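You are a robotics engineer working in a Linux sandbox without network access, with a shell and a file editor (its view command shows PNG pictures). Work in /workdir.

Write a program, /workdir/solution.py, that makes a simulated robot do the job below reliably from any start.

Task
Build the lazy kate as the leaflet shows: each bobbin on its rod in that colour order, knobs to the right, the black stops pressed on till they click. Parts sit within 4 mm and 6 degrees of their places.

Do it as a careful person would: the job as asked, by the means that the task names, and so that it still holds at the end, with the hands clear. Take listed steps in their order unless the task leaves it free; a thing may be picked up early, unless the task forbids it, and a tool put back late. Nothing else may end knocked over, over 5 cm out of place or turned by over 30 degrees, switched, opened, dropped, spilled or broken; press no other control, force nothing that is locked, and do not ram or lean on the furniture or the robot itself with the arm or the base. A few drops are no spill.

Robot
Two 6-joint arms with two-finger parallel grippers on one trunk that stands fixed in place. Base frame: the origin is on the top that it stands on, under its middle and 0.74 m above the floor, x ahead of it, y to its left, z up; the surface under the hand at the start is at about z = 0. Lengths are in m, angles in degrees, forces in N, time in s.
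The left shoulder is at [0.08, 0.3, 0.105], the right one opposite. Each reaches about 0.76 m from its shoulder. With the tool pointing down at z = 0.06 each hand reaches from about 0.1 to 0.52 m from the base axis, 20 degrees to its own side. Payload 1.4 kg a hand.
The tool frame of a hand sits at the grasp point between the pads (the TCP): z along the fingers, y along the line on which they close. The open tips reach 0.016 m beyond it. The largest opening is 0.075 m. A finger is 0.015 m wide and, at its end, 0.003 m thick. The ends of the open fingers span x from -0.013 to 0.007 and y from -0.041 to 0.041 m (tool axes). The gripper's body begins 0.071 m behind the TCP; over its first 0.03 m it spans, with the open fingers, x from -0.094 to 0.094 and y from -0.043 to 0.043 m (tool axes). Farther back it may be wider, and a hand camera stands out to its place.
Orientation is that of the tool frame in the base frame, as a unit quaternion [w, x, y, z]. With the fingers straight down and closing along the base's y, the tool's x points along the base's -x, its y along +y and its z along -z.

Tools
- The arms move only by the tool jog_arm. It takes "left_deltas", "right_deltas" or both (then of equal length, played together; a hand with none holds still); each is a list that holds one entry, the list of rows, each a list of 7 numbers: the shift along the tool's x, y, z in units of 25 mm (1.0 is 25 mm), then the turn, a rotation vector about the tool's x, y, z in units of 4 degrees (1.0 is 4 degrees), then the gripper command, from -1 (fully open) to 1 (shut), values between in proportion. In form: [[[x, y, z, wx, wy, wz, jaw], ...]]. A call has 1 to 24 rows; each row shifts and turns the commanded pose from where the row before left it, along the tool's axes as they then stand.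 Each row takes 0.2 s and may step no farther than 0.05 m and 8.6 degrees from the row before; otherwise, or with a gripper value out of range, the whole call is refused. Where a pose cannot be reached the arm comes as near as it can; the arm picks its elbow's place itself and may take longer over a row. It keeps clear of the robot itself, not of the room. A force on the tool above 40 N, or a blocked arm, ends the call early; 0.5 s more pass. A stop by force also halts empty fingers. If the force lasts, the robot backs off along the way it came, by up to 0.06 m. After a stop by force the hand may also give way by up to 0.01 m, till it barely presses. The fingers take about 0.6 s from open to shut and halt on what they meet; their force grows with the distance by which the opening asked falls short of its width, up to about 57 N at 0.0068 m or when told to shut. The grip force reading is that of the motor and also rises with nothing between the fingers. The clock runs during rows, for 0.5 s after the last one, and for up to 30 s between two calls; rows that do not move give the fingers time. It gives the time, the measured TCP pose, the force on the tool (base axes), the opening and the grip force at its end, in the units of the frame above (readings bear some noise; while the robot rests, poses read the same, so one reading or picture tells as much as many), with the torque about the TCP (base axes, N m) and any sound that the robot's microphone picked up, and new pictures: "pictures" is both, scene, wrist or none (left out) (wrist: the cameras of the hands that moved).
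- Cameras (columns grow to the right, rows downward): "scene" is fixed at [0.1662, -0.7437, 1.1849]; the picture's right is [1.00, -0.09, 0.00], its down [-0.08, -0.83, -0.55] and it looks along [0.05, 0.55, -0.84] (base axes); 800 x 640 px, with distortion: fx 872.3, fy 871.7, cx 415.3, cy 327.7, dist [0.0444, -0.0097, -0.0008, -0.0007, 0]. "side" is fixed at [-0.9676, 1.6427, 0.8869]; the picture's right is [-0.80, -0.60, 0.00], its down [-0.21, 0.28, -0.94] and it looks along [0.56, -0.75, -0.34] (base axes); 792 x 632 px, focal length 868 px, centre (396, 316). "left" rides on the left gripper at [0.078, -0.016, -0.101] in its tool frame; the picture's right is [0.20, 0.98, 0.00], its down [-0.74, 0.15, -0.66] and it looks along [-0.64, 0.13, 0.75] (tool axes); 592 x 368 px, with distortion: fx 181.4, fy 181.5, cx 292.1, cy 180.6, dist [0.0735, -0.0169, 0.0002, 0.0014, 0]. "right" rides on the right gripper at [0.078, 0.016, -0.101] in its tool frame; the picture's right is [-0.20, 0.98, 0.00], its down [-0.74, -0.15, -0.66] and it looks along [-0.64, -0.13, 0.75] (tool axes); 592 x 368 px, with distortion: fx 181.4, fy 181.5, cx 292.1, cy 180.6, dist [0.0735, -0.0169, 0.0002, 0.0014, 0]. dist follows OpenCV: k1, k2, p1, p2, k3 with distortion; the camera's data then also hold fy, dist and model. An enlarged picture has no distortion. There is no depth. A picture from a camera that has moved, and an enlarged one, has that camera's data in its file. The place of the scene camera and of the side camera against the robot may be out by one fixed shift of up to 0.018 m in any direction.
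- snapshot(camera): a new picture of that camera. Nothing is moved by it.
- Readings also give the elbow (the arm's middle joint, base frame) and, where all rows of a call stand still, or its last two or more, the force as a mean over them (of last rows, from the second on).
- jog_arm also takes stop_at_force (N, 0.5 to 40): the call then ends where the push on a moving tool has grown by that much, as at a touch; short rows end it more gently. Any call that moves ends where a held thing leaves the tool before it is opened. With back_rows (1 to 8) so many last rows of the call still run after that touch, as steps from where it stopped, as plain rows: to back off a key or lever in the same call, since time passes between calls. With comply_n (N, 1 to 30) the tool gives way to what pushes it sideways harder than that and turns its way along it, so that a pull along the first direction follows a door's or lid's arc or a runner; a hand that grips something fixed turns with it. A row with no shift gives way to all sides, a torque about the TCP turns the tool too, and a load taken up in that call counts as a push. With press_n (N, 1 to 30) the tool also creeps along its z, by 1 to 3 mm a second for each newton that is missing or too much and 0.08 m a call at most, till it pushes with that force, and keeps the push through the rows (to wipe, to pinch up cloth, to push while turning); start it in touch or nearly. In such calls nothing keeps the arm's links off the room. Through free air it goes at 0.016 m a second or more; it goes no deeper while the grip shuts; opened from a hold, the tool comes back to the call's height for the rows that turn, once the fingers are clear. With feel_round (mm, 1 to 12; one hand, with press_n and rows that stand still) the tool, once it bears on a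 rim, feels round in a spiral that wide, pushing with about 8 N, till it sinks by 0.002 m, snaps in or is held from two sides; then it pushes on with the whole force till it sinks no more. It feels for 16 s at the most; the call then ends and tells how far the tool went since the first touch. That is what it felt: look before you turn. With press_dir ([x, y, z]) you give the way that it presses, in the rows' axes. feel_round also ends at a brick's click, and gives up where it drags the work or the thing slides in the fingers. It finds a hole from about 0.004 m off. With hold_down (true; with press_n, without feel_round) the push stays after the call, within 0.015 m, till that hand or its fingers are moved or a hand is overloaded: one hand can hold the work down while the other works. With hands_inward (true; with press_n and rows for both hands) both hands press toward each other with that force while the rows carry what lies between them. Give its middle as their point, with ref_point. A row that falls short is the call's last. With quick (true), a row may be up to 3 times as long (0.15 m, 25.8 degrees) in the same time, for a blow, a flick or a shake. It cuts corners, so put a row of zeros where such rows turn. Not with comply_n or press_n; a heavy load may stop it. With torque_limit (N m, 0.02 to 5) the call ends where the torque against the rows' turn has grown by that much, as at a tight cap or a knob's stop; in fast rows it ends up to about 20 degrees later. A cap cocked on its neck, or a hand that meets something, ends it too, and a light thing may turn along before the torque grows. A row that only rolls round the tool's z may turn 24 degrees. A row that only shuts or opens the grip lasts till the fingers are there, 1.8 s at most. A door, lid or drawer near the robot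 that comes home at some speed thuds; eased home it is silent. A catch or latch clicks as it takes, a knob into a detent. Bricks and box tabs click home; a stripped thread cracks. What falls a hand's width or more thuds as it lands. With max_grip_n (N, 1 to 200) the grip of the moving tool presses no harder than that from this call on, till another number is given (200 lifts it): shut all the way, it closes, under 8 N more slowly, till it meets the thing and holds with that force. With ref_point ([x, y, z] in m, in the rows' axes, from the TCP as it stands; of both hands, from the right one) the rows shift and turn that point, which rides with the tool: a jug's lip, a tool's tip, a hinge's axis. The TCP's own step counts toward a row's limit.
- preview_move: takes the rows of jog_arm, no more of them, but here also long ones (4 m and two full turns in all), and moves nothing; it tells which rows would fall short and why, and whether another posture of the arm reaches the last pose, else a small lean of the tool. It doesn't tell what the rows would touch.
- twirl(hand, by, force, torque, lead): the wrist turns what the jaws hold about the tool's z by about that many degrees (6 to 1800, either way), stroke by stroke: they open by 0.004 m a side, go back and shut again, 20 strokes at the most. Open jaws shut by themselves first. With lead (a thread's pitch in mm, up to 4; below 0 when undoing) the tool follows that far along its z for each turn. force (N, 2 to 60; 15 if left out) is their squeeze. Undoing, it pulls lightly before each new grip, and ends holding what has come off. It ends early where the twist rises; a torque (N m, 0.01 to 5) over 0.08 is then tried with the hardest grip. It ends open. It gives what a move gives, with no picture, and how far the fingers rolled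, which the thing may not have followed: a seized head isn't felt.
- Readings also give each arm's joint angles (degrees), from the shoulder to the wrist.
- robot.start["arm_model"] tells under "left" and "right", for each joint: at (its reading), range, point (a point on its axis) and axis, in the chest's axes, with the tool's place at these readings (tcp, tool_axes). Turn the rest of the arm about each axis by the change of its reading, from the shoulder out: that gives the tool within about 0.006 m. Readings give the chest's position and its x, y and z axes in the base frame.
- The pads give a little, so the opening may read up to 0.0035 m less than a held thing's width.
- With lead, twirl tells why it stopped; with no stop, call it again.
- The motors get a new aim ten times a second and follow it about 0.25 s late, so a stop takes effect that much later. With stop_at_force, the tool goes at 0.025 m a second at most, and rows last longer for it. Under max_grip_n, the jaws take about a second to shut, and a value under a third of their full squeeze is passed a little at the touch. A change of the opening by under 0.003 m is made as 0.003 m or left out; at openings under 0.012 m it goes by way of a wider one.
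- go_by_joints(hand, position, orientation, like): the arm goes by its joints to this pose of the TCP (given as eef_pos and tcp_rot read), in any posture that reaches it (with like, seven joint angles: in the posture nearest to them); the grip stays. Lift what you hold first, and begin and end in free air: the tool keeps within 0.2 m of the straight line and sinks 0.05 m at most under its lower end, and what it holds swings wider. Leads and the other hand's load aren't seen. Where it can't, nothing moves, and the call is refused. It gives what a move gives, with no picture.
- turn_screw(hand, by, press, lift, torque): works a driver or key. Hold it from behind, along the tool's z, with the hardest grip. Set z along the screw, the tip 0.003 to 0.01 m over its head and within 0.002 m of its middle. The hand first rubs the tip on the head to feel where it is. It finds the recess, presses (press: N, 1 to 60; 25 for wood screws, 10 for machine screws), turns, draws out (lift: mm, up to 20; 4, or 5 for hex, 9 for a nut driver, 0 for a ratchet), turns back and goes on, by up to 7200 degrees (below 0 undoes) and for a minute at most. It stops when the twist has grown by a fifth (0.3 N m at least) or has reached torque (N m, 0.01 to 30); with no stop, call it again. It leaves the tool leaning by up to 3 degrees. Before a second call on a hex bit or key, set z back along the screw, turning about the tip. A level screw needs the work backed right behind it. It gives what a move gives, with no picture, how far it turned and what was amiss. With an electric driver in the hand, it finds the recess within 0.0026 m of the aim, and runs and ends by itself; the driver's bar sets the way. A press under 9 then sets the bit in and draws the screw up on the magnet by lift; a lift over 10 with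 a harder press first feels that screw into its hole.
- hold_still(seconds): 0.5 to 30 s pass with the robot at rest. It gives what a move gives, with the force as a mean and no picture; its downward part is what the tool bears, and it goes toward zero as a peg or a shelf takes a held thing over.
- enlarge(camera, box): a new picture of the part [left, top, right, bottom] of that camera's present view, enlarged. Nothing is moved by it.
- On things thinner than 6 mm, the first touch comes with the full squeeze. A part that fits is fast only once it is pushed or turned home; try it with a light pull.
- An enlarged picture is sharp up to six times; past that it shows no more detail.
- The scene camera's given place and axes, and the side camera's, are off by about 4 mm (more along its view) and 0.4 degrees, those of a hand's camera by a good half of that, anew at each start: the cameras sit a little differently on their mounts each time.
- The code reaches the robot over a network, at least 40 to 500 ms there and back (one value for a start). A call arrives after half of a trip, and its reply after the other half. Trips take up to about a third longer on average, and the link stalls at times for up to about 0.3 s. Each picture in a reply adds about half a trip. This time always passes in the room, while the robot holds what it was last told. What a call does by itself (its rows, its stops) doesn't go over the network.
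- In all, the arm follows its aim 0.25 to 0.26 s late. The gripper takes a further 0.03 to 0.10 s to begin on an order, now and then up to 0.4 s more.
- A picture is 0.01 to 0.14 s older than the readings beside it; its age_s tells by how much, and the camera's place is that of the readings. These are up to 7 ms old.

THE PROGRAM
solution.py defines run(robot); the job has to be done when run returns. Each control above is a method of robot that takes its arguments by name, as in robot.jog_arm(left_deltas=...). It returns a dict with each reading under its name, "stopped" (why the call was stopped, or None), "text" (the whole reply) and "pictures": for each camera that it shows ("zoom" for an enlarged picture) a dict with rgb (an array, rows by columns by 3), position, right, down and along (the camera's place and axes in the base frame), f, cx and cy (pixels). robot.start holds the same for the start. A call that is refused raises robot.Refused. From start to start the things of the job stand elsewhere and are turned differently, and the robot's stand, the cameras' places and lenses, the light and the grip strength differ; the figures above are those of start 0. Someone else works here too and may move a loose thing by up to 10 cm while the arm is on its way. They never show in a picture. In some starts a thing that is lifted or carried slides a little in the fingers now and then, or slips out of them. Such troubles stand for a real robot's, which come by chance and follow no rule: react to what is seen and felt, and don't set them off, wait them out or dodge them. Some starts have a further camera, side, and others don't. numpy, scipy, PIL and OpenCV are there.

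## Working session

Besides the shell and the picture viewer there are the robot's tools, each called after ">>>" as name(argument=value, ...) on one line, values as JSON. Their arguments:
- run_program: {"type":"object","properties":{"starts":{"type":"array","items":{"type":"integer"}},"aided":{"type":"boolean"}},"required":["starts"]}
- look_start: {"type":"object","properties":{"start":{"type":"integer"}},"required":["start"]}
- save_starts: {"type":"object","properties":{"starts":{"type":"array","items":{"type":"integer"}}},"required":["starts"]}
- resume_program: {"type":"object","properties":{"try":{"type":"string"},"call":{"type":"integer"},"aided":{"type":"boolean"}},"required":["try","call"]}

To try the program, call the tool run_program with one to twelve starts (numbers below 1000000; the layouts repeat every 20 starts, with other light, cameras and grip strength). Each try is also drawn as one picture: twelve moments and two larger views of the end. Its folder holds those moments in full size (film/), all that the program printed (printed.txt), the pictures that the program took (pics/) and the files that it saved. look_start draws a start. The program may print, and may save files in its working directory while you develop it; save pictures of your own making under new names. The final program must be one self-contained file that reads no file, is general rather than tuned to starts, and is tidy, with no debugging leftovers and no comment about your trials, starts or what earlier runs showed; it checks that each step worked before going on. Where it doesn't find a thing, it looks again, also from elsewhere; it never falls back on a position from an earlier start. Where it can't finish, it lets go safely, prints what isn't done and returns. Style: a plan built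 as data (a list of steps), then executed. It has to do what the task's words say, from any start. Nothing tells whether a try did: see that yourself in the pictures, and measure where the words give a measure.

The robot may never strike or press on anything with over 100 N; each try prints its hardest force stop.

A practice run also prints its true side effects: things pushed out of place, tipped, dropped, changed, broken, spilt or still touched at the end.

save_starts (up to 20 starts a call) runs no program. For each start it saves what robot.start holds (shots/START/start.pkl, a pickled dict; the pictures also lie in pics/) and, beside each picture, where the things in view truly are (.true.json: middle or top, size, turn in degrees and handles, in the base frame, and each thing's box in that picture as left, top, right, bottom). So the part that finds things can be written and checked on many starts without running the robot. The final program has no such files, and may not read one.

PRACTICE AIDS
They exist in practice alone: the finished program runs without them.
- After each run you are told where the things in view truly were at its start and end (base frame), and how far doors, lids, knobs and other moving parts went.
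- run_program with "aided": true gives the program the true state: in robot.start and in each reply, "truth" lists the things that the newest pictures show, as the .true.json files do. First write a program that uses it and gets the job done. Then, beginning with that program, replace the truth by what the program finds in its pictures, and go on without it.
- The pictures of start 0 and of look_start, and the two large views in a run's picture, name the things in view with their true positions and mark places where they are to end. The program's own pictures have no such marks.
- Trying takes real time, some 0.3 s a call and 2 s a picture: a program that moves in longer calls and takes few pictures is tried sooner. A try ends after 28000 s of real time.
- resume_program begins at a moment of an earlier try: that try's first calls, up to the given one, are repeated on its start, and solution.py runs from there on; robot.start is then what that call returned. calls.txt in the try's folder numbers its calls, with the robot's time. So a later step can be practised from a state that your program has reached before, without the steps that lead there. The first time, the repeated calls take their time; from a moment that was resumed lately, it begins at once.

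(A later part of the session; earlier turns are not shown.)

```bash
cd /workdir; ls runs/031_start182 runs/031_start182/film | head -40; for s in $(seq 172 183); do echo "$s snaps: $(grep -ci 'snap\|click' runs/031_start$s/calls.txt) thuds: $(grep -ci 'thud' runs/031_start$s/calls.txt)"; done; head -5 runs/031_start182/calls.txt | cut -c1-300; cat runs/031_start182/printed.txt; grep -n "svd\|lstsq\|pinv\|LinAlg\|except" solution.py
```

```text
runs/031_start182:
calls.txt
film
film.png
pics
printed.txt
solution.py

runs/031_start182/film:
00_0s.png
01_27s.png
02_51s.png
03_89s.png
04_118s.png
05_157s.png
06_210s.png
07_266s.png
08_333s.png
09_462s.png
10_576s.png
11_703s.png
172 snaps: 39 thuds: 0
173 snaps: 36 thuds: 0
174 snaps: 38 thuds: 0
175 snaps: 37 thuds: 0
176 snaps: 36 thuds: 0
177 snaps: 36 thuds: 0
178 snaps: 36 thuds: 0
179 snaps: 36 thuds: 0
180 snaps: 36 thuds: 0
181 snaps: 36 thuds: 0
182 snaps: 42 thuds: 0
183 snaps: 41 thuds: 0
1 4.1 s snapshot
2 4.3 s snapshot
3 8.0 s jog_arm
4 12.6 s jog_arm
5 12.8 s snapshot
stand the left board in its slot: SVD did not converge
plant the guide post: the post isn't seen in its place
The lazy kate is built.
89:    u, _, v = np.linalg.svd(matrix)
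716:        _, gains, directions = np.linalg.svd(flat @ root, full_matrices=False)
1009:        self.troubles = Setback, robot.Refused, np.linalg.LinAlgError
1467:        except Unreachable:
2092:            except self.troubles as setback:
```

View /workdir/runs/031_start183/film.png

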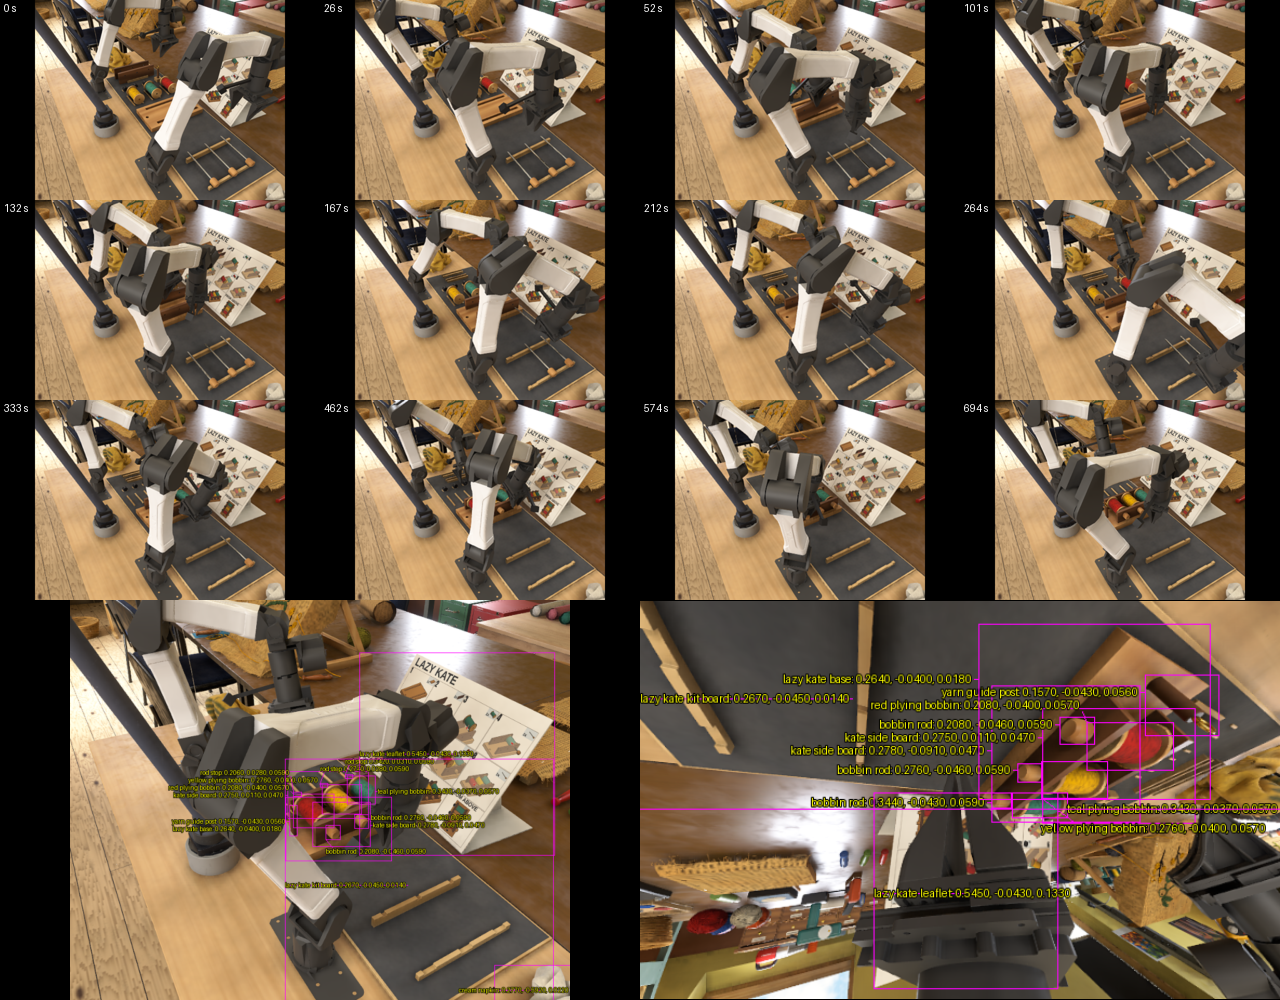

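```bash
cd /workdir && grep -l "SVD" runs/*/printed.txt runs/*/log.txt 2>/dev/null; sed -n 80,95p solution.py; sed -n 560,770p solution.py
```

```text
runs/031_start182/printed.txt
runs/031_start183/printed.txt


def spread(mm, degrees):
    """Standard deviations of a twist."""
    return np.r_[np.broadcast_to(mm, 3) * MM, np.broadcast_to(degrees, 3) * DEG]


def square(matrix):
    """The rotation that is nearest to a matrix of rounded numbers."""
    u, _, v = np.linalg.svd(matrix)
    return u @ v


def gap(A, B):
    """Millimetres and degrees between two poses."""
    return np.linalg.norm(A[:3, 3] - B[:3, 3]) / MM, np.linalg.norm(rotvec(A[:3, :3].T @ B[:3, :3])) / DEG
        return np.take_along_axis(place, best, 1), np.take_along_axis(odds, best, 1)


class Support:
    """How many of each thing's marks lay on fitting edges, view by view."""

    def __init__(self, marks=(), fitting=()):
        self.counts = defaultdict(list)
        for m, fits in zip(marks, fitting):
            for index, thing in enumerate(m.things):
                self.counts[thing].append((int(np.sum(fits[m.owner == index])), int(np.sum(m.owner == index))))

    def share(self, thing, pick=min):
        """The share of fitting marks in the worst (or best) of the views that show the thing well; nan if none does."""
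        least = max([15] + [0.25 * total for _, total in self.counts[thing]])
        return pick((found / total for found, total in self.counts[thing] if total >= least), default=np.nan)

    def overall(self, thing):
        found, total = np.sum([(0, 10)] + self.counts[thing], 0)
        return found / total

    def score(self, thing, toll=0.4):
        return sum(found - toll * total for found, total in self.counts[thing])


class World:
    """All nodes with one joint covariance, corrected by fitting edges to pictures (an iterated Kalman filter)."""

    def __init__(self):
        self.nodes, self.count, self.cov = [], 0, np.zeros((0, 0))
        self.random = np.random.default_rng(0)

    def add(self, node, deviation=()):
        node.slot = slice(self.count, self.count + node.size)
        self.nodes.append(node)
        self.count += node.size
        self.cov = np.pad(self.cov, (0, node.size))
        self.loosen(node, deviation)
        return node

    def loosen(self, node, deviation, frame=None):
        """Grow less sure of the node; the deviations are along its own axes or those of another frame."""
        root = np.diag(deviation) if frame is None else adjoint(inv(node.T) @ frame) * deviation
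        self.cov[node.slot, node.slot] += root @ root.T

    def motion(self, node):
        """The node's twist in the base frame per unit of each unknown."""
        result = np.zeros((6, self.count))
        while node is not None:
            result[:, node.slot] = adjoint(node.T) @ node.basis()
            node = node.parent
        return result

    def hand_over(self, node, parent):
        """Let the node ride with another parent from now on."""
        change = np.eye(self.count)
        change[node.slot] = adjoint(inv(node.T)) @ (self.motion(node) - self.motion(parent))
        node.local = node.T if parent is None else inv(parent.T) @ node.T
        node.parent = parent
        self.cov = change @ self.cov @ change.T

    def put(self, node, parent, local, deviation):
        """Forget where the node was thought to be, and place it anew."""
        node.parent, node.local = parent, local
        self.cov[node.slot], self.cov[:, node.slot] = 0, 0
        self.loosen(node, deviation)

    def cast(self, eye, rays):
        """Per ray: distance to the first core, tone and node of the first face, distance to the first screen."""
        depth, core, screened = np.full((3, len(rays)), np.inf)
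        look, owner = np.full((len(rays), 3), np.nan), np.full(len(rays), -1)
        for index, node in enumerate(self.nodes):
            if node.shape is None:
                continue
            T = node.T
            for near, entry, deep, face, material in node.shape.hits(apply(inv(T), eye), rays @ T[:3, :3]):
                if material == SCREEN:
                    screened[near] = np.minimum(screened[near], entry)
                    continue
                core[near] = np.minimum(core[near], deep)
                first = entry < depth[near]
                depth[near[first]], owner[near[first]] = entry[first], index
                shade = 0.4 * (face[first] @ T[2, :3] - 1)
                look[near[first]] = tone(COLOURS[material]) + shade[:, None] * X
        return core, look, owner, screened

    def memento(self):
        return [node.memento() for node in self.nodes], self.cov.copy()

    def restore(self, memento):
        for node, kept in zip(self.nodes, memento[0]):
            node.restore(kept)
        self.cov = memento[1].copy()

    def fit(self, views, things):
        """Correct all unknowns so that the edges of these things lie on those in the views, and tell how well they do."""
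        values, vectors = np.linalg.eigh(self.cov)
        root = (vectors * np.sqrt(np.maximum(values, 0)))[:, values > 1e-13]
        start = self.memento()

        def move_to(state):
            self.restore(start)
            step = root @ state
            for node in self.nodes:
                if node.size:
                    node.nudge(step[node.slot])

        def sight(spacing, reach):
            marks = [m for m in (Marks(self, view, things, spacing, reach) for view in views) if len(m)]
            return [(m, uv, jacobian @ root) for m in marks for uv, jacobian in [m.linearise(self)]]

        state, covariance = np.zeros(root.shape[1]), np.eye(root.shape[1])
        support, sights = Support(), sight(7, 3)
        blur = np.percentile(np.concatenate([np.linalg.norm(J, axis=(1, 2)) for _, _, J in sights]), 80) if sights else 0
        while blur > 2.5:
            reach = float(np.clip(blur / 2.5, 2.5, 9))
            sights = sight(max(9, 2 * reach), reach)
            if sights:
                state, covariance = self._gather(sights, state, covariance, reach)
                move_to(state)
            blur = 0 if reach < 4 else 1.2 * reach
        for widths in ((3, 2.2, 1.6, 1.2, 1), (1.4, 1, 0.8, 0.6, 0.6)):
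            sights = sight(6, 2)
            if sights:
                state, covariance, fitting = self._settle(sights, state, widths)
                support = Support([m for m, _, _ in sights], fitting)
                move_to(state)
        self.cov = root @ covariance @ root.T
        return support

    def search(self, view, things, reach, step, yaws, count):
        """The likeliest places of things that moved together on the table, as poses of the first of them."""
        first, kept, found = things[0], things[0].local, []
        image = cv2.GaussianBlur(view.smooth, (0, 0), 1.2)
        ticks = np.arange(-reach, reach + 1, step) * MM
        offsets = np.stack(np.meshgrid(ticks, ticks, [0]), -1).reshape(-1, 3)
        to_camera, start = inv(view.camera.T), first.T
        for yaw in yaws:
            turned = pose(start[:3, 3], turn(Z, yaw)[:3, :3] @ start[:3, :3])
            first.local = kept @ inv(start) @ turned
            marks = Marks(self, view, things, 9, 3)
            if len(marks):
                points = np.vstack([apply(things[i].T, p) for i, p in zip(marks.owner, marks.local)])
                score = np.concatenate([marks.odds(view.pixels(apply(to_camera, points[:, None] + part)), 3, image).sum(0)
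                                        for part in np.array_split(offsets, len(offsets) // 1000 + 1)])
                grid = score.reshape(len(ticks), -1).astype(np.float32)
                peaks = np.flatnonzero(grid == cv2.dilate(grid, np.ones((5, 5))))
                found += [(score[i], pose(offsets[i]) @ turned) for i in peaks[np.argsort(-score[peaks])[:count]]]
        first.local = kept
        return sorted(found, key=lambda pair: -pair[0])[:count]

    def _gather(self, sights, state, covariance, reach):
        """Random search, narrowing step by step, for the state with the best edge odds."""
        images = [cv2.GaussianBlur(m.view.smooth, (0, 0), reach / 2.5) for m, _, _ in sights]
        flat = np.vstack([J.reshape(-1, len(state)) for _, _, J in sights])
        root = np.linalg.cholesky(covariance)
        _, gains, directions = np.linalg.svd(flat @ root, full_matrices=False)
        axes = root @ directions[:max(np.sum(gains > 0.5 * np.sqrt(len(flat) / 2)), 1)].T
        trials = self.random.normal(size=(900, axes.shape[1])) * 1.2
        trials[0] = 0
        for _ in range(7):
            score = -0.5 * np.sum((state + trials @ axes.T) ** 2, 1) * 4
            for (marks, uv, J), image in zip(sights, images):
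                moved = uv[:, None] + np.einsum("nij,tj->nti", J @ axes, trials, optimize=True)
                score += np.maximum(marks.odds(moved, reach, image), -0.5).sum(0)
            elite = trials[np.argsort(-score)[:24]]
            parents = elite[self.random.integers(0, 24, (3, 300))]
            parents[0] = elite[(24 * self.random.random(300) ** 2).astype(int)]
            trials = np.vstack([elite, parents[0] + 0.4 * (parents[1] - parents[2])
                                + 0.02 * self.random.normal(size=parents[0].shape)])
        narrow = flat.T @ flat / (len(flat) * (reach / 4) ** 2)
        return state + axes @ elite[0], np.linalg.inv(np.eye(len(state)) + narrow)

    @staticmethod
    def _settle(sights, state, widths):
        """Least squares on the nearest fitting edges, with a narrowing tolerance; also tells which marks fit."""
        found = [m.candidates(uv, np.ceil(3 * widths[0])) for m, uv, _ in sights]
        offsets, odds = (np.vstack(a) for a in zip(*found))
        J = np.c_[np.vstack([np.einsum("ni,nij->nj", m.normal, jacobian) for m, _, jacobian in sights]),
                  block_diag(*(m.vague[:, None] for m, _, _ in sights))]
        count = len(state)
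        origin = state = np.pad(state, (0, len(sights)))
        for width in widths:
            misses = offsets - (J @ (state - origin))[:, None]
            belief = np.exp(np.minimum(odds, 2.5) - 0.5 * (misses / width) ** 2)
            belief /= belief.sum(1, keepdims=True) + 1
            weight = belief.sum(1)
            goal = (belief * offsets).sum(1) / (weight + 1e-9) + J @ origin
            trust = weight / (EDGE_NOISE * width / widths[-1]) ** 2
            covariance = np.linalg.inv(np.eye(len(state)) + J.T @ (J * trust[:, None]))
            state = covariance @ (J.T @ (trust * goal))
        fitting = np.split(weight > 0.4, np.cumsum([len(m) for m, _, _ in sights])[:-1])
        return state[:count], covariance[:count, :count], fitting


class Sighting:
    """How much the pixels of an enlarged view speak for a shape that the world lacks: by colour, and as edges facing each way."""

    def __init__(self, world, view, shape):
        self.view, self.shape = view, shape
        T = view.camera.T
        view.camera = Node(view.camera.name, T)
        uv = np.stack(np.meshgrid(*(np.arange(0, size, 2) for size in view.extent)), -1)
        rays = unit(np.dstack([(uv - view.centre) / view.focus, np.ones(uv.shape[:2])])).reshape(-1, 3) @ T[:3, :3].T
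        core, look, _, screened = (a.reshape(*uv.shape[:2], *a.shape[1:]) for a in world.cast(T[:3, 3], rays))
        self.depth = np.pad(np.minimum(core, screened)[1:-1, 1:-1], 1)
        tones = tone(view.colours(uv))

        def paler(colour):
            return (colour - tone(COLOURS["mat"])) * (1, 0.75, 0.75) - 0.1 * X
```

```bash
cd /workdir && cat src/i_job.py; python3 -c "import numpy, scipy; print(numpy.__version__, scipy.__version__); numpy.show_config()" | grep -i -A3 "openblas config\|^[0-9]" | head -20; lscpu | grep "Model name"; nproc
```

```text
# ---------------------------------------------------------------- the steps

class Job(Handler):
    def find_kit(self):
        """Find the tray in a picture, then learn from close looks at the base how the hands truly lie."""
        guides = [self.tray, self.base] + [part for part in self.parts.values() if part.kind is BOBBIN]
        unknown = self.world.memento()
        for view in chain([self.lenses[self.scene]], map(self.picture, self.lookouts(self.tray.T[:3, 3]))):
            for _, T in self.world.search(view, guides, 180, 5, (-8, -4, 0, 4, 8), 1):
                self.world.put(self.tray, None, T, spread((6, 6, 0.3), (0.05, 0.05, 2)))
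            for part in self.parts.values():
                self.world.loosen(part, spread((0.7, 0.7, 0.15), (0.05, 0.05, 0.3)))
            support = self.world.fit([view], self.things)
            log("kit", view.camera.name, [support.counts[g] for g in guides])
            if support.share(self.tray) > 0.7:
                break
            self.world.restore(unknown)
        else:
            raise Setback("the kit isn't to be seen")
        self.look((self.left.camera,), (self.right.camera,))
        for hand in (self.right, self.left):
            hand.asked_opening = 30
            self.park(hand.other)
            self.travel(hand, self.choose(hand, [self.base.T @ shift(0, hand.side * 20, 75) @ aim(0, 0, lean)
                                                 for lean in (0, 10, 20, 30)]))
            self.look((hand.camera,), (hand.other.camera,))
            self.world.loosen(hand.camera, spread(2, 0))
            if not self.world.fit([self.picture(hand.camera, hand.T[:3, 3], 1.8)], [hand]).share(hand) > 0.6:
                raise Setback(f"the {hand.name} camera doesn't show its fingers")

    def stand_board(self, board):
        """Dip one corner into the slot, draw it to the slot's wall and end, then swing the board down."""
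        def tipped(x, y, depth, pitch, roll):
            return shift(x - 100, y, 12 - depth - 31) @ turn(Y, -pitch) @ turn(X, roll) @ shift(100, 0, 31)

        def shots():
            slot = self.around(SLOT_X, slot_y, 38, (220, 0, 75))
            return (left.camera, slot, 1.7), (right.camera, slot, 2.5)

        def look_again():
            self.world.loosen(board, spread(0.5, 1))
            self.stir_base(1)
            self.look(*shots())

        left, right = self.hands
        self.fetch(left, board, [tipped(4, -2, -30, 7, -5), np.eye(4)])
        corner = inv(board.placing) @ shift(-100, 0, -31)
        slot_y = board.seat[1, 3] / MM
        self.watch_from(right, [shift(20, slot_y - away, 95) @ aim(yaw, lean, 15) for away in (180, 205, 230)
                                for yaw, lean in ((50, 15), (35, 10), (20, 0))],
                        self.around(SLOT_X, slot_y - 9, 30, (200, 0, 30)), self.holding(board))
        self.travel(left, self.holding(board, tipped(4, -2, -20, 7, -5)))
        self.stir_base(0.5)
        self.look((left.camera,), (right.camera,))
        for sweep in (2, 3.5, 5):
            hover = tipped(4, -sweep, -5, 7, -5)
            self.move({left: [self.holding(board, hover)]}, 5)
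            self.line_up(board, hover, shots, corner)
            self.nudge(left, [self.holding(board, tipped(*station)) for station in (
                (4, -sweep, 3, 7, -5), (4, sweep + 1, 4, 7, -5), (4, sweep / 2, 6, 7, -2), (4, 0, 8, 6, 0))], 1.5)
            look_again()
            log("dipped", BASE_TOP - (inv(self.base.T) @ board.T @ corner)[2, 3] / MM, board.miss())
            if (inv(self.base.T) @ board.T @ corner)[2, 3] / MM < BASE_TOP - 2.5:
                break
        else:
            raise Setback(f"the {board.name} didn't find its slot")
        for newtons in (2, 4.5, 7):
            pull, point = -newtons * self.base.T[:3, 0], (board.T @ corner)[:3, 3]
            self.move({left: [left.pushing(self.holding(board, tipped(0, 0, depth, pitch, 0)), share * pull, point)
                              for depth, pitch, share in ((8, 5.5, 1), (8, 0, 1), (15, 0, 0.3))]}, 1.5)
            self.bear_down(board, 12)
            log("swung", newtons, board.miss())
            if board.miss()[2] < 3:
                break
        look_again()
        self.check(board)
        self.release(left, spread(0.3, 0.7))
        self.look(*shots())
        self.check(board)

    def from_right(self):
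        """The right hand's shot of the right board."""
        return self.right.camera, self.on_base((-90, -57, 90), (115, -57, 10)), 2.5

    def from_left(self, rod):
        """The left hand's shot of the place where a rod comes out of the left board."""
        return self.left.camera, self.around(rod.seat[0, 3] / MM, 60, 40, (100, 0, 60)), 3

    def start_rod(self, rod):
        """Put the rod's tip into its hole in the right board, aiming high: the wrist dips when the tip meets the rim."""
        def shots():
            return (left.camera, [rod.T[:3, 3], *self.on_base((x, 30, 60))], 2.5), self.from_right()

        left, right = self.hands
        x = rod.seat[0, 3] / MM
        if right.held is not rod and rod.lodged():
            self.grasp(right, rod, [drawn(-75), np.eye(4)])
        if right.held is rod and rod.tip()[1] > -65 and abs(rod.tip()[2]) < 40:
            self.move({right: [shift(*(-self.base.T[:3, 1] * (rod.tip()[1] + 72))) @ right.T]}, 4)
        if left.held:
            self.put_back(left)
        self.fetch(right, rod, [drawn(-75), np.eye(4)])
        self.watch_from(left, [shift(x - 10, -10, 105) @ aim(yaw, 0, lean)
                               for yaw, lean in ((-20, 25), (-20, 35), (-35, 30), (-20, 15))],
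                        self.around(x, -75, 66, (20, 40, 0)), self.holding(rod, drawn(-47)))
        self.travel(right, self.holding(rod, drawn(-75)))
        self.look((left.camera,), (right.camera,))
        for aside, above in ((0, 1.8), (0, 3.8), (1.5, 2), (-1.5, 2), (0, 0)):
            offset = shift(aside, 0, above)
            self.move({right: [self.holding(rod, offset @ drawn(-61.5))]}, 5)
            self.line_up(rod, offset @ drawn(-61.5), shots, shift(y=ROD_TIP))
            self.nudge(right, [self.holding(rod, offset @ drawn(-49)), self.holding(rod, shift(z=0.5) @ drawn(-48))], 2.5)
            self.stir_base(0.5)
            self.world.loosen(rod, spread(0.2, 0.3))
            self.look(*shots())
            log("started", rod.tip(), rod.miss(), self.support.counts[rod])
            if rod.lodged():
                return
        raise Setback(f"the {rod.name} didn't enter the right board")

    def thread_bobbin(self, bobbin, rod):
        """Hold the bobbin between the boards, push the rod into it and leave it hanging there."""
        def shots():
            return (left.camera, bobbin.corners(25), 2), self.from_right(), (self.scene, bobbin.corners(40), 6)

        left, right = self.hands
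        if left.held is not bobbin and bobbin.lodged() and rod.lodged() and rod.tip()[1] > -25:
            return
        if right.held is not rod or not rod.lodged() or rod.askew():
            self.start_rod(rod)
        if rod.tip()[1] > -46:
            self.move({right: [self.holding(rod, drawn(-49))]}, 3)
            self.settle(right, self.holding(rod, drawn(-49)), 1.5, 1.5)
        self.fetch(left, bobbin, [shift(z=55), np.eye(4)])
        if not bobbin.lodged():
            self.travel(left, self.holding(bobbin, shift(z=55)))
            self.line_up(bobbin, shift(z=52), shots, mm=1.1, degrees=0.8)
            for aside in (0, -3, 3):
                self.nudge(left, [self.holding(bobbin, shift(0, aside, height)) for height in (52, 36)], 4)
                log("between", aside, bobbin.miss())
                if bobbin.miss()[2] < 41:
                    break
                self.move({left: [self.holding(bobbin, shift(0, aside, 54))]}, 5)
            else:
                raise Setback(f"the {bobbin.name} didn't go between the boards")
            self.nudge(left, [self.holding(bobbin, shift(y=aside))], 6)
        self.line_up(bobbin, np.eye(4), shots, mm=1.3, degrees=0.9)
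        last = next((y for y in range(30, -15, -5) if self.clearance(right, self.holding(rod, drawn(y)), self.things) > 12), -15)
        for depth in (-25, last):
            if rod.lodged():
                self.move({right: [self.holding(rod, drawn(depth))]}, 4)
            if rod.tip()[1] < depth - 8:
                raise Setback(f"the {rod.name} didn't enter the {bobbin.name}")
        self.stir_base(0.5)
        self.world.loosen(rod, spread(0.3, 0.5))
        self.look(*shots())
        log("threaded", depth, rod.tip(), rod.miss(), bobbin.miss(), self.support.counts[rod])
        if not rod.lodged() or rod.tip()[1] < depth - 10:
            raise Setback(f"the {rod.name} didn't enter the {bobbin.name}")
        self.check(bobbin)
        self.release(left, spread(1, 1))

    def push_home(self, bobbin, rod):
        """Steer the rod's tip, which the bobbin hides, through the left board till the knob is home."""
        def shots():
            axis = level(rod.T)
            along = apply(inv(axis), self.on_base((0, 1.5, ROD_Z))[0])[1] / MM
            self.world.put(bobbin, rod, inv(rod.T) @ axis @ shift(0, along, -1.2), spread((0.3, 1.5, 0.15), (0.15, 0, 0.3)))
            camera, points, zoom = self.from_left(rod)
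            return (camera, [*points, *self.on_base((x, -57, 70))], zoom), self.from_right()

        def look_again():
            self.stir_base(1)
            self.world.loosen(rod, spread(0.3, 0.5))
            self.look(*shots())

        left, right = self.hands
        x = rod.seat[0, 3] / MM
        if right.held is rod and rod.askew():
            self.release(right, spread(1, 2))
        if right.held is not rod:
            self.grasp(right, rod, [np.eye(4)])
        self.watch_from(left, [shift(x, 125, 85) @ aim(-90, -lean, roll) for lean, roll in ((35, 0), (35, 15), (25, 0), (35, -15))],
                        self.around(x, 60, ROD_Z, (16, 0, 16)), self.holding(rod))
        for aside, above in ((0, 0.4), (0, 2), (1.5, 0.4), (-1.5, 0.4), (0, -1)):
            if rod.tip()[1] > 50:
                break
            self.move({right: [self.holding(rod, drawn(39, aside, above))]}, 4)
            self.world.loosen(rod, spread(0.3, 0.7))
            self.line_up(rod, drawn(39, aside, above), shots, shift(y=ROD_TIP), 1.1, 1)
            self.nudge(right, [self.holding(rod, drawn(58, aside, above))], 2.5)
            look_again()
            log("second hole", rod.tip(), self.support.counts[rod])
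        if rod.tip()[1] <= 50:
            self.release(right, spread(1, 2))
            raise Setback(f"the {rod.name} didn't enter the left board")
        self.move({right: [self.holding(rod, shift(y=4))]}, 3)
        look_again()
        self.check(rod, bobbin)
        self.move({right: [right.T]})
        self.release(right, spread(0.5, 0.7))
        self.world.hand_over(bobbin, self.base)

    def press_stop(self, stop, rod):
        """Hold the rod by its knob and press the stop onto its tip till it clicks."""
        def shots():
            return [self.from_left(rod)]

        left, right = self.hands
        if not stop.clicked:
            if right.held is not rod:
                self.grasp(right, rod, [np.eye(4)])
                self.stir_base(1)
            if left.held is not stop and stop.lodged():
                self.grasp(left, stop, [np.eye(4)])
            if not stop.lodged():
                self.fetch(left, stop, [shift(y=35), np.eye(4)])
                self.travel(left, self.holding(stop, shift(y=35)))
                self.look((left.camera,), *shots())
                self.move({left: [self.holding(stop, shift(y=18))]}, 5)
                self.line_up(stop, shift(y=18), shots)
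            self.nudge(left, [self.holding(stop, shift(y=2))], 2)
            self.world.loosen(stop, spread(0.3, 0.7))
            self.stir_base(1)
            self.look(*shots())
            log("on tip", stop.miss(), rod.miss(), self.support.counts[stop])
            if stop.miss()[1] - rod.miss()[1] < 11:
                self.squeeze(stop, rod)
        if not stop.clicked:
            self.move({left: [self.holding(stop, shift(y=30))]}, 4)
            raise Setback(f"the {stop.name} didn't click")
        for hand in self.hands:
            if hand.held:
                self.release(hand, spread(0.7, 0.7))
        self.stir_base(1.5)
        self.look(*shots(), (right.camera, rod.corners(20), 3))
        self.check(stop, rod)

    def squeeze(self, stop, rod):
        """Push the stop and the rod against each other, harder and harder till the click, and ease off."""
        places = {self.left: self.holding(stop, shift(y=2)), self.right: self.holding(rod)}
        for newtons in range(8, 29, 4):
            paths = {hand: [hand.pushing(places[hand], sign * newtons * self.base.T[:3, 1], hand.held.T[:3, 3])] * 2
                     for hand, sign in zip(self.hands, (-1, 1))}
            if stop.clicked or not self.move(paths, 6):
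                break
        self.move({self.left: [self.holding(stop)], self.right: [self.holding(rod)]}, 10)

    def plant_post(self, post):
        """Lower the post into its hole, lifting and aiming anew where it meets the rim."""
        def shots():
            return [(hand.camera, self.around(POST_X, 0, 40, (50, 50, 80)), 4) for hand in self.hands]

        left, right = self.hands
        rim = BASE_TOP - POST_FLOOR
        self.fetch(left, post, [shift(z=rim + 18), np.eye(4)])
        self.watch_from(right, [shift(x, -225, 75) @ aim(yaw, 25, lean)
                                for lean in (0, 15) for x, yaw in ((-110, 80), (-100, 60), (-90, 45))],
                        self.around(POST_X, -8, 25, (20, 0, 26)), self.holding(post))
        self.travel(left, self.holding(post, shift(z=rim + 18)))
        self.look((left.camera,), (right.camera,))
        for x, y in ((0, 0), (0, 0), (0, 1), (0, -1), (1, 0), (-1, 0)):
            self.move({left: [self.holding(post, shift(x, y, rim + 4))]}, 5)
            self.world.loosen(post, spread(0.5, 0.7))
            self.line_up(post, shift(x, y, rim + 2.5), shots, mm=0.7)
            self.nudge(left, [self.holding(post, shift(x, y, rim - 7))], 1.5)
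            log("dipped", post.miss())
            if post.miss()[2] < rim - 3.5:
                break
        else:
            raise Setback("the post didn't find its hole")
        self.move({left: [self.holding(post, shift(z=-1))]}, 2)
        self.bear_down(post, 8)
        self.stir_base(1)
        self.world.loosen(post, spread(1, 1))
        self.look(*shots())
        self.check(post)
        self.release(left, spread(0.5, (1, 1, 3)))
        self.look(*shots())
        self.check(post)

    def stand_clear(self):
        """Take the hands off to the sides, from where they see the whole kate."""
        for hand in self.hands:
            self.watch_from(hand, [shift(-30, hand.side * 205, 110) @ aim(-hand.side * yaw, -hand.side * 15, lean)
                                   for yaw in (70, 50, 30) for lean in (0, 15, 25)],
                            self.around(-10, hand.side * 35, 55, (200, 70, 20)), hand.other.T)

    def look_over(self):
        """With the hands clear, see that every part is still in its seat."""
        self.stand_clear()
        self.stir_base(1)
        self.look(*((hand.camera, self.around(0, 0, 40, (250, 170, 100)), 3) for hand in self.hands))
        self.check(*self.parts.values())

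    def carry_out(self, step):
        """Try a step till it works; gives what stood in its way if it never does."""
        for _ in range(ATTEMPTS):
            try:
                self.recover()
                step.action(self, *(self.parts[name] for name in step.parts))
                return None
            except self.troubles as setback:
                trouble = setback
                log("SETBACK", step.label, setback)
                print(f"{step.label}: {setback}")
        return trouble

    def give_up(self):
        self.let_go()
        with suppress(*self.troubles):
            self.stand_clear()


# ---------------------------------------------------------------- the plan

ATTEMPTS = 5
Step = namedtuple("Step", "label action parts")
PLAN = [
    Step("find the kit", Job.find_kit, []),
    Step("stand the right board in its slot", Job.stand_board, ["right board"]),
    Step("stand the left board in its slot", Job.stand_board, ["left board"]),
    Step("start the far rod", Job.start_rod, ["far rod"]),
    Step("thread the teal bobbin", Job.thread_bobbin, ["teal bobbin", "far rod"]),
    Step("push the far rod home", Job.push_home, ["teal bobbin", "far rod"]),
    Step("start the middle rod", Job.start_rod, ["middle rod"]),
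    Step("thread the yellow bobbin", Job.thread_bobbin, ["yellow bobbin", "middle rod"]),
    Step("push the middle rod home", Job.push_home, ["yellow bobbin", "middle rod"]),
    Step("start the near rod", Job.start_rod, ["near rod"]),
    Step("thread the red bobbin", Job.thread_bobbin, ["red bobbin", "near rod"]),
    Step("push the near rod home", Job.push_home, ["red bobbin", "near rod"]),
    Step("press the far stop on", Job.press_stop, ["far stop", "far rod"]),
    Step("press the middle stop on", Job.press_stop, ["middle stop", "middle rod"]),
    Step("press the near stop on", Job.press_stop, ["near stop", "near rod"]),
    Step("plant the guide post", Job.plant_post, ["post"]),
    Step("look the kate over", Job.look_over, []),
]


def run(robot):
    job = Job(robot)
    for number, step in enumerate(PLAN):
        if job.carry_out(step):
            job.give_up()
            print("Not done: " + "; ".join(left.label for left in PLAN[number:]) + ".")
            return
    print("The lazy kate is built.")
2.3.5 1.16.1
{
  "Compilers": {
    "c": {
--
      "openblas configuration": "OpenBLAS 0.3.30  USE64BITINT DYNAMIC_ARCH NO_AFFINITY Haswell MAX_THREADS=64",
      "pc file directory": "/project/.openblas"
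    },
    "lapack": {
--
      "openblas configuration": "OpenBLAS 0.3.30  USE64BITINT DYNAMIC_ARCH NO_AFFINITY Haswell MAX_THREADS=64",
      "pc file directory": "/project/.openblas"
    }
  },
2
numpy/__config__.py:155: UserWarning: Install `pyyaml` for better output
  warnings.warn("Install `pyyaml` for better output", stacklevel=1)
bash: lscpu: command not found
```

```bash
cd /workdir && cat x3.py; cat hook.py; cat src/g_watching.py; cat lg.sh
```

```text
def run(robot):
    import traceback
    j, tag = begin(robot)
    first = 0 if tag is None else int(tag.split()[0]) + 1
    for k, step in enumerate(PLAN):
        if k < first or k > _S.get('last', 99): continue
        try:
            if j.carry_out(step):
                checkpoint(j, f"{k - 1} failed"); j.give_up(); print("NOT DONE from", step.label); _flush(None); return
        except Exception as e:
            log("FAILED", k, traceback.format_exc()); print("failed", k, e); checkpoint(j, f"{k - 1} crashed"); return
        checkpoint(j, f"{k} {step.label}")
    print("built")


# ================================================================ development only
import pickle as _pk, time as _time, os as _os, sys as _sys, types as _types, glob as _glob
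np.set_printoptions(precision=1, suppress=True, linewidth=220)
_S = dict(n=0, t=0, t0=_time.time(), fit=0)
def log(*a): _flush(None); print(*a, file=open("log.txt", "a"))
def tw(T): return pose_twist(T) / spread(1, 1)
_TRUTH = {}
def _watch(r):
    """Aided runs: keep the truth, and note loose things that are seen at a new place."""
    j = _S.get("job")
    if r.get("truth"): _TRUTH[_S["n"]] = r["truth"]
    for t in r.get("truth") or []:
        c = np.array(t.get("centre", t.get("top", (0, 0, 0))), float)
        if j is None or not any(w in t["name"] for w in ("bobbin", "side board", "stop", "post", "kate base")): continue
        mine = [p for p in j.parts.values() if p.name.split()[-1] == t["name"].split()[-1]]
        d = min(np.linalg.norm(p.corners().mean(0) - c) for p in mine); seen = _S.setdefault("seen", [])
        if d > 0.02 and not any(n == t["name"] and np.linalg.norm(c - o) < 0.01 for n, o in seen):
            seen.append((t["name"], c)); log("TRUTH", _S["n"], round(d / MM), t["name"], c / MM, t.get("turn"))
class _Proxy:
    def __init__(s, r): s._r = r; s.start = r.start; s.Refused = r.Refused
    def __getattr__(s, k):
        f = getattr(s._r, k)
        def g(**kw):
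            _S["n"] += 1
            r = f(**kw)
            if k in ("snapshot", "enlarge"): _watch(r)
            return r
        return g
_call = Rig.call
_REC = []
def _flush(self):
    if "pending" not in _S: return
    n, kw, r, rows = _S.pop("pending")
    o = f"#{n} t={r['time']} " + " ".join(f"{k}={v}" for k, v in kw.items() if "deltas" not in k) + (f" STOP[{r['stopped'][:150]}]" if r["stopped"] else "")
    for h, T, reading, joints, force, opening in rows:
        d = np.r_[(reading[:3, 3] - h.command[:3, 3]) / MM, rotvec(reading[:3, :3] @ h.command[:3, :3].T) / DEG]
        o += f" | {h.name[0]}{len(kw.get(h.name + '_deltas', [[]])[0])} at {T[:3, 3] / MM} off {d} F {force} w {opening:.1f}"
        _REC.append(dict(n=n, side=h.name, command=h.command, reading=reading, joints=joints, force=force, torque=r[h.name + "_torque"]))
    skip = ("time", "left_", "right_", "chest", "stopped", "left joints", "right joints")
    print(o, *["<" + l[:420] + ">" for l in r["text"].split("\n") if l and not l.startswith(skip)], file=open("log.txt", "a"))
def _logged(self, tool, **kw):
    _flush(self)
    r = _call(self, tool, **kw); _S["t"] = r["time"]; _S["job"] = self
    _S["pending"] = (_S["n"], kw, r, [(h, h.T, h.reading, h.joints, h.force, h.opening) for h in self.hands if h.name + "_deltas" in kw or kw.get("hand") == h.name])
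    return r
Rig.call = _logged
_fit = World.fit
def _drawn(self, views, things):
    t = _time.process_time(); sup = _fit(self, views, things); _S["fit"] += 1; t = _time.process_time() - t
    _os.makedirs("fit", exist_ok=True)
    if things[0].name == "ghost": return sup
    for k, (m, _, _) in enumerate(self.sights if sup.counts else []):
        im = m.view.rgb.copy(); uv, _ = m.linearise(self); off, odds = m.candidates(uv, 3); ok = ((np.abs(off) < 1) & (odds > 0)).any(1)
        for p, o in zip(np.round(uv).astype(int), ok):
            if 0 <= p[0] < im.shape[1] and 0 <= p[1] < im.shape[0]: im[p[1], p[0]] = (0, 255, 0) if o else (255, 0, 255)
        cv2.imwrite(f"fit/{_S['n']:03d}_{k}{m.view.camera.name}{'' if len(things) > 1 else '_r'}.png", im[:, :, ::-1])
    log(f"#{_S['n']} fit {t:.1f}s surprise {self.surprise:.1f} " + " ".join(f"{''.join(w[:3] for w in n.name.split())}:" + ",".join(f"{a}/{b}" for a, b in c if b) for n, c in sup.counts.items() if sum(b for _, b in c) > 15 and (sup.share(n) < 0.7 or n.parent is not None and n.parent.name != 'tray' or n.name == 'base')))
    return sup
World.fit = _drawn
_look = Handler.look
def _kept(self, *shots, **kw):
    _os.makedirs("looks", exist_ok=True); _pk.dump(dict(_state(self, ""), cameras=[s[0].name for s in shots]), open(f"looks/look_{_S['n'] + len(shots):03d}.pkl", "wb"))
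    _look(self, *shots, **kw)
Handler.look = _kept
def _state(job, tag):
    return dict(clicked={k: p.clicked for k, p in job.parts.items()}, n=_S["n"], t=_S["t"], cov=job.world.cov, placing={k: (p.placing, p.grasp, p.lay) for k, p in job.parts.items()}, nodes=[(n.name, n.memento(), None if n.parent is None else job.world.nodes.index(n.parent)) for n in job.world.nodes],
                 hands=[(h.command, h.asked_opening, None if h.held is None else job.world.nodes.index(h.held), h.mount) for h in job.hands], tag=tag, widths=[h.width for h in job.hands],
                 extra={k: v for k, v in vars(job).items() if k in ("clicked", "hands_ready")})
def checkpoint(job, tag=""):
    _flush(None); _pk.dump(_REC, open("rec.pkl", "wb")); _pk.dump(_TRUTH, open("truth.pkl", "wb"))
    _pk.dump(_state(job, tag), open(f"state_{_S['n']:03d}.pkl", "wb")); log(f"=== checkpoint {_S['n']} {tag} t={_S['t']} real={_time.time() - _S['t0']:.0f}")
def revive(robot):
    """A Job as it was at the call from which this try resumes."""
    lines = [l.split() for l in open("/workdir/resume.txt") if l.strip()]
    states = [(l, _pk.load(open(f"/workdir/runs/{l[0]}/state_{int(l[1]):03d}.pkl", "rb"))) for l in lines]
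    (run, n, *more), state = min(states, key=lambda s: abs(s[1]["t"] - robot.start.get("time", 0)))
    _S["last"] = int(more[0]) if more else 99; log("resumed", run, n, state["t"], robot.start.get("time"))
    now = robot.start; robot.start = _pk.load(open(f"/workdir/runs/{run}/start.pkl", "rb")); _pk.dump(robot.start, open("start.pkl", "wb"))
    job = Job(robot); N = job.world.nodes
    for h in job.hands: h.read(now if "left_eef_pos" in now else robot.hold_still(seconds=0.5))
    for node, (name, m, p) in zip(N, state["nodes"]): node.parent = None if p is None else N[p]; node.restore(m)
    for h, (c, o, held, mount) in zip(job.hands, state["hands"]): h.command, h.asked_opening, h.held, h.mount = c, o, None if held is None else N[held], mount
    for h, w in zip(job.hands, state.get("widths") or [h.held.kind.holds[0].width if h.held else 0 for h in job.hands]): h.width = w
    for k, p in state.get("placing", {}).items(): job.parts[k].placing, job.parts[k].grasp, job.parts[k].lay = p
    for k, c in state.get("clicked", {}).items(): job.parts[k].clicked = c
    job.world.cov = state["cov"]; vars(job).update(state["extra"]); _S["n"] = state["n"]
    return job, state["tag"]
def begin(robot):
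    robot = _Proxy(robot)
    if robot.start.get("time", 1) > 0.5 or "arm_model" not in robot.start: return revive(robot)
    _pk.dump({k: v for k, v in robot.start.items()}, open("start.pkl", "wb"))
    return Job(robot), None


# ---------------------------------------------------------------- finding the parts

class Watcher(Rig):
    def __init__(self, robot):
        super().__init__(robot)
        self.tray = self.world.add(Node("tray", shift(330, 0, 0), tray_shape()), spread(0, 0))
        self.world.add(Scenery("surroundings", np.eye(4), surroundings_shape(), self.tray))
        self.parts = {name: self.world.add(Part(name, *entry, self.tray), spread(0, 0)) for name, entry in KIT.items()}
        self.base = self.parts["base"]
        for part in self.parts.values():
            part.base = self.base
        self.things = [self.tray, *self.parts.values()]
        self.views, self.support = [], Support()

    def on_base(self, *points):
        return apply(self.base.T, np.array(points) * MM)

    def around(self, x, y, z, size):
        """The corners of a box on the base."""
        return self.on_base(*((x, y, z) + SIGNS * size / 2))

    def leeway(self, part, T, *ignore):
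        """Millimetres between the part at this pose and all other things; below zero where they would overlap."""
        return self.room(apply(T, part.shape.skin), [part, *self.arms, *ignore], 25)

    def stir_base(self, mm):
        self.world.loosen(self.base, spread((mm, mm, 0), (0, 0, mm / 2)))

    def look(self, *shots):
        """Take pictures and correct the world by them; the base may have been pushed, and a held part may have slid."""
        self.views = [self.picture(*shot) for shot in shots]
        self.support = self.world.fit(self.views, self.things)
        self.refit(self.base, spread((5, 5, 0), (0, 0, 2.5)), enough=0.5)
        if self.support.share(self.base, max) < 0.3:
            self.follow_base()
        for hand in self.hands:
            if hand.held:
                part, slide = hand.held, spread((5, 0.3, 5), (0.5, 4, 0.5))
                self.refit(part, slide, hand.T)
                self.refit(part, slide, hand.T, 0.55, [shift(z=-drop) @ hand.T @ turn(Y, swing) @ part.local
                                                       for drop, swing in SLIDES])
                part.astray = self.support.share(part, max) < part.kind.shows
                if part.astray:
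                    raise Setback(f"the {part.name} isn't seen where the fingers should have it")

    def follow_base(self):
        """Search for the base round its last place; if it shows clearly elsewhere, the step has to begin anew."""
        self.views.append(self.picture(self.scene, self.base.T[:3, 3], 2))
        built = [self.base] + [part for part in self.parts.values() if part.parent is self.base]
        places = self.world.search(self.views[-1], built, 120, 3, range(-40, 41, 4), 3)
        if self.refit(self.base, spread((3, 3, 0), (0, 0, 3)), guesses=[T for _, T in places]):
            raise Setback("the base has been moved")

    def refit(self, part, deviation, frame=None, enough=0.75, guesses=None, toll=0.3):
        """Where the last pictures bear a part out poorly, try whether it fits them clearly better nearby."""
        if not self.support.share(part) < enough:
            return False
        best = kept = self.world.memento()
        needed, overlap = self.support.score(part, toll) + 3, min(self.leeway(part, part.T, self.base), 0) - 3
        for guess in guesses or [part.T]:
            part.local = inv(part.parent.T) @ guess
            self.world.loosen(part, deviation, frame)
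            support = self.world.fit(self.views, [part])
            possible = part.parent not in self.hands or self.leeway(part, part.T, self.base) > overlap
            if possible and support.score(part) > needed and support.share(part) > 0.4:
                log("REFIT", part.name, self.support.counts[part], support.counts[part], tw(inv(kept[0][self.world.nodes.index(part)]) @ part.local))
                best, needed, self.support.counts[part] = self.world.memento(), support.score(part), support.counts[part]
            self.world.restore(kept)
        self.world.restore(best)
        return best is not kept

    def check(self, *parts):
        """Make sure, by the last pictures, that these parts are in their seats."""
        for part in parts:
            self.refit(part, spread(4, 3))
            miss = np.abs(part.miss())
            log("check", part.name, part.miss(), self.support.counts[part])
            if np.any(np.r_[miss[:3], miss[3:].max()] > part.kind.play) or self.support.share(part, max) < 0.22:
                raise Setback(f"the {part.name} isn't seen in its place")

    def watch_from(self, hand, places, points, work):
        """Send the free hand to the place, of these on the base, that best shows the points while the other is at `work`."""
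        def merit(rank):
            with hand.supposed_at(poses[rank]):
                view = 25 * self.in_sight(hand.camera, points) + self.elbow_room()
            return self.rating(hand, [poses[rank]], room=12) + view - 0.3 * rank

        hand.asked_opening = 5
        poses = [hand.feasible(self.base.T @ place, 5) for place in places]
        with hand.other.supposed_at(work):
            best = max(range(len(poses)), key=merit)
        if np.any(np.greater(gap(hand.T, poses[best]), (8, 4))):
            self.travel(hand, poses[best])

    def park(self, hand, work=None):
        """Take the hand off to its own side, beyond where the other one is to work, unless it holds a part that is lodged."""
        if not (hand.held and hand.held.lodged()):
            beyond = 0 if work is None else np.clip(hand.side * apply(inv(self.base.T), work)[1] / MM, 0, 300)
            place = self.base.T @ shift(0, hand.side * (260 + beyond), 170 if hand.held or beyond > 50 else 115)
            goal = self.choose(hand, [place @ aim(0, 0, lean) for lean in (10, 20, 30)])
            if np.any(np.greater(gap(hand.T, goal), (15, 8))):
                super().travel(hand, goal)

    def travel(self, hand, goal):
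        """If the hand can't get to its goal, the other one makes room."""
        try:
            super().travel(hand, goal)
        except Unreachable:
            self.park(hand.other, goal[:3, 3])
            super().travel(hand, goal)

    def lookouts(self, middle):
        """Cameras that look at a point, in turn: the nearest free hand's from three sides above it, then the scene's."""
        hand = max(self.hands, key=lambda hand: (not hand.held, hand.side * middle[1]))
        hand.asked_opening = 5
        self.park(hand.other)
        for yaw in (-80, 0, 80):
            with suppress(Unreachable):
                self.travel(hand, hand.feasible(pose(middle * (1, 1, 0)) @ turn(Z, yaw) @ shift(-40, 0, 150) @ aim()))
                yield hand.camera
        yield self.scene

    def survey(self, part, middle, mm):
        """Sightings of the room within so far of a point."""
        sightings = []
        for camera in self.lookouts(middle):
            self.look((camera,))
            sightings.append(Sighting(self.world, self.picture(camera, middle + SIGNS * (mm, mm, 25) * MM, 6), part.shape))
        return sightings

    def lose(self, part):
        """Take a part out of sight and out of the way, deep below its last place."""
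        self.world.put(part, self.tray, inv(self.tray.T) @ shift(z=-1e5) @ part.T, spread(0, 0))

    def seek(self, part):
        """Search for a lost part round its last place and then to either side: widely, then closely at what looks like it."""
        last, size = np.r_[part.middle()[:2], 30 * MM], np.ptp(part.shape.skin, axis=0).max() / MM
        for middle in (last, last + 180 * MM * Y, last - 180 * MM * Y):
            guesses = likely_poses(self.survey(part, middle, 130), part.kind.axis, middle, 70, self.world.random)
            places = [apply(T, part.shape.middle) for T in guesses]
            for place in places[:1] + [place for place in places if np.linalg.norm(place - places[0]) > 30 * MM][:1]:
                sightings = self.survey(part, place, 25 + size / 2)
                guesses = likely_poses(sightings, part.kind.axis, place, 12, self.world.random)[:8]
                T, share = best_fit(sightings, self.things, guesses)
                T, share = best_fit(sightings, self.things, [T @ twin for twin in (SAME, *part.kind.twins)])
                log("sought", part.name, place / MM, apply(T, part.shape.middle) / MM, (T[:3, :3] @ part.kind.axis).round(2).tolist(), round(T[2, 2], 2), share)
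                if share > 0.55:
                    self.world.put(part, self.tray, inv(self.tray.T) @ T, spread(1.5, 1.5))
                    return
        raise Setback(f"the {part.name} isn't to be found")
#!/bin/bash
# lg.sh run from to : compact log between two call numbers
awk -v a=$2 -v b=$3 '/^#/{n=substr($1,2)+0} n>=a && n<=b' runs/$1/log.txt | grep -v ^TRUTH | sed -e 's/ t=[0-9.]*//; s/  */ /g; s/\[ /[/g; s/ \]/]/g' | cut -c1-${4:-150}
```

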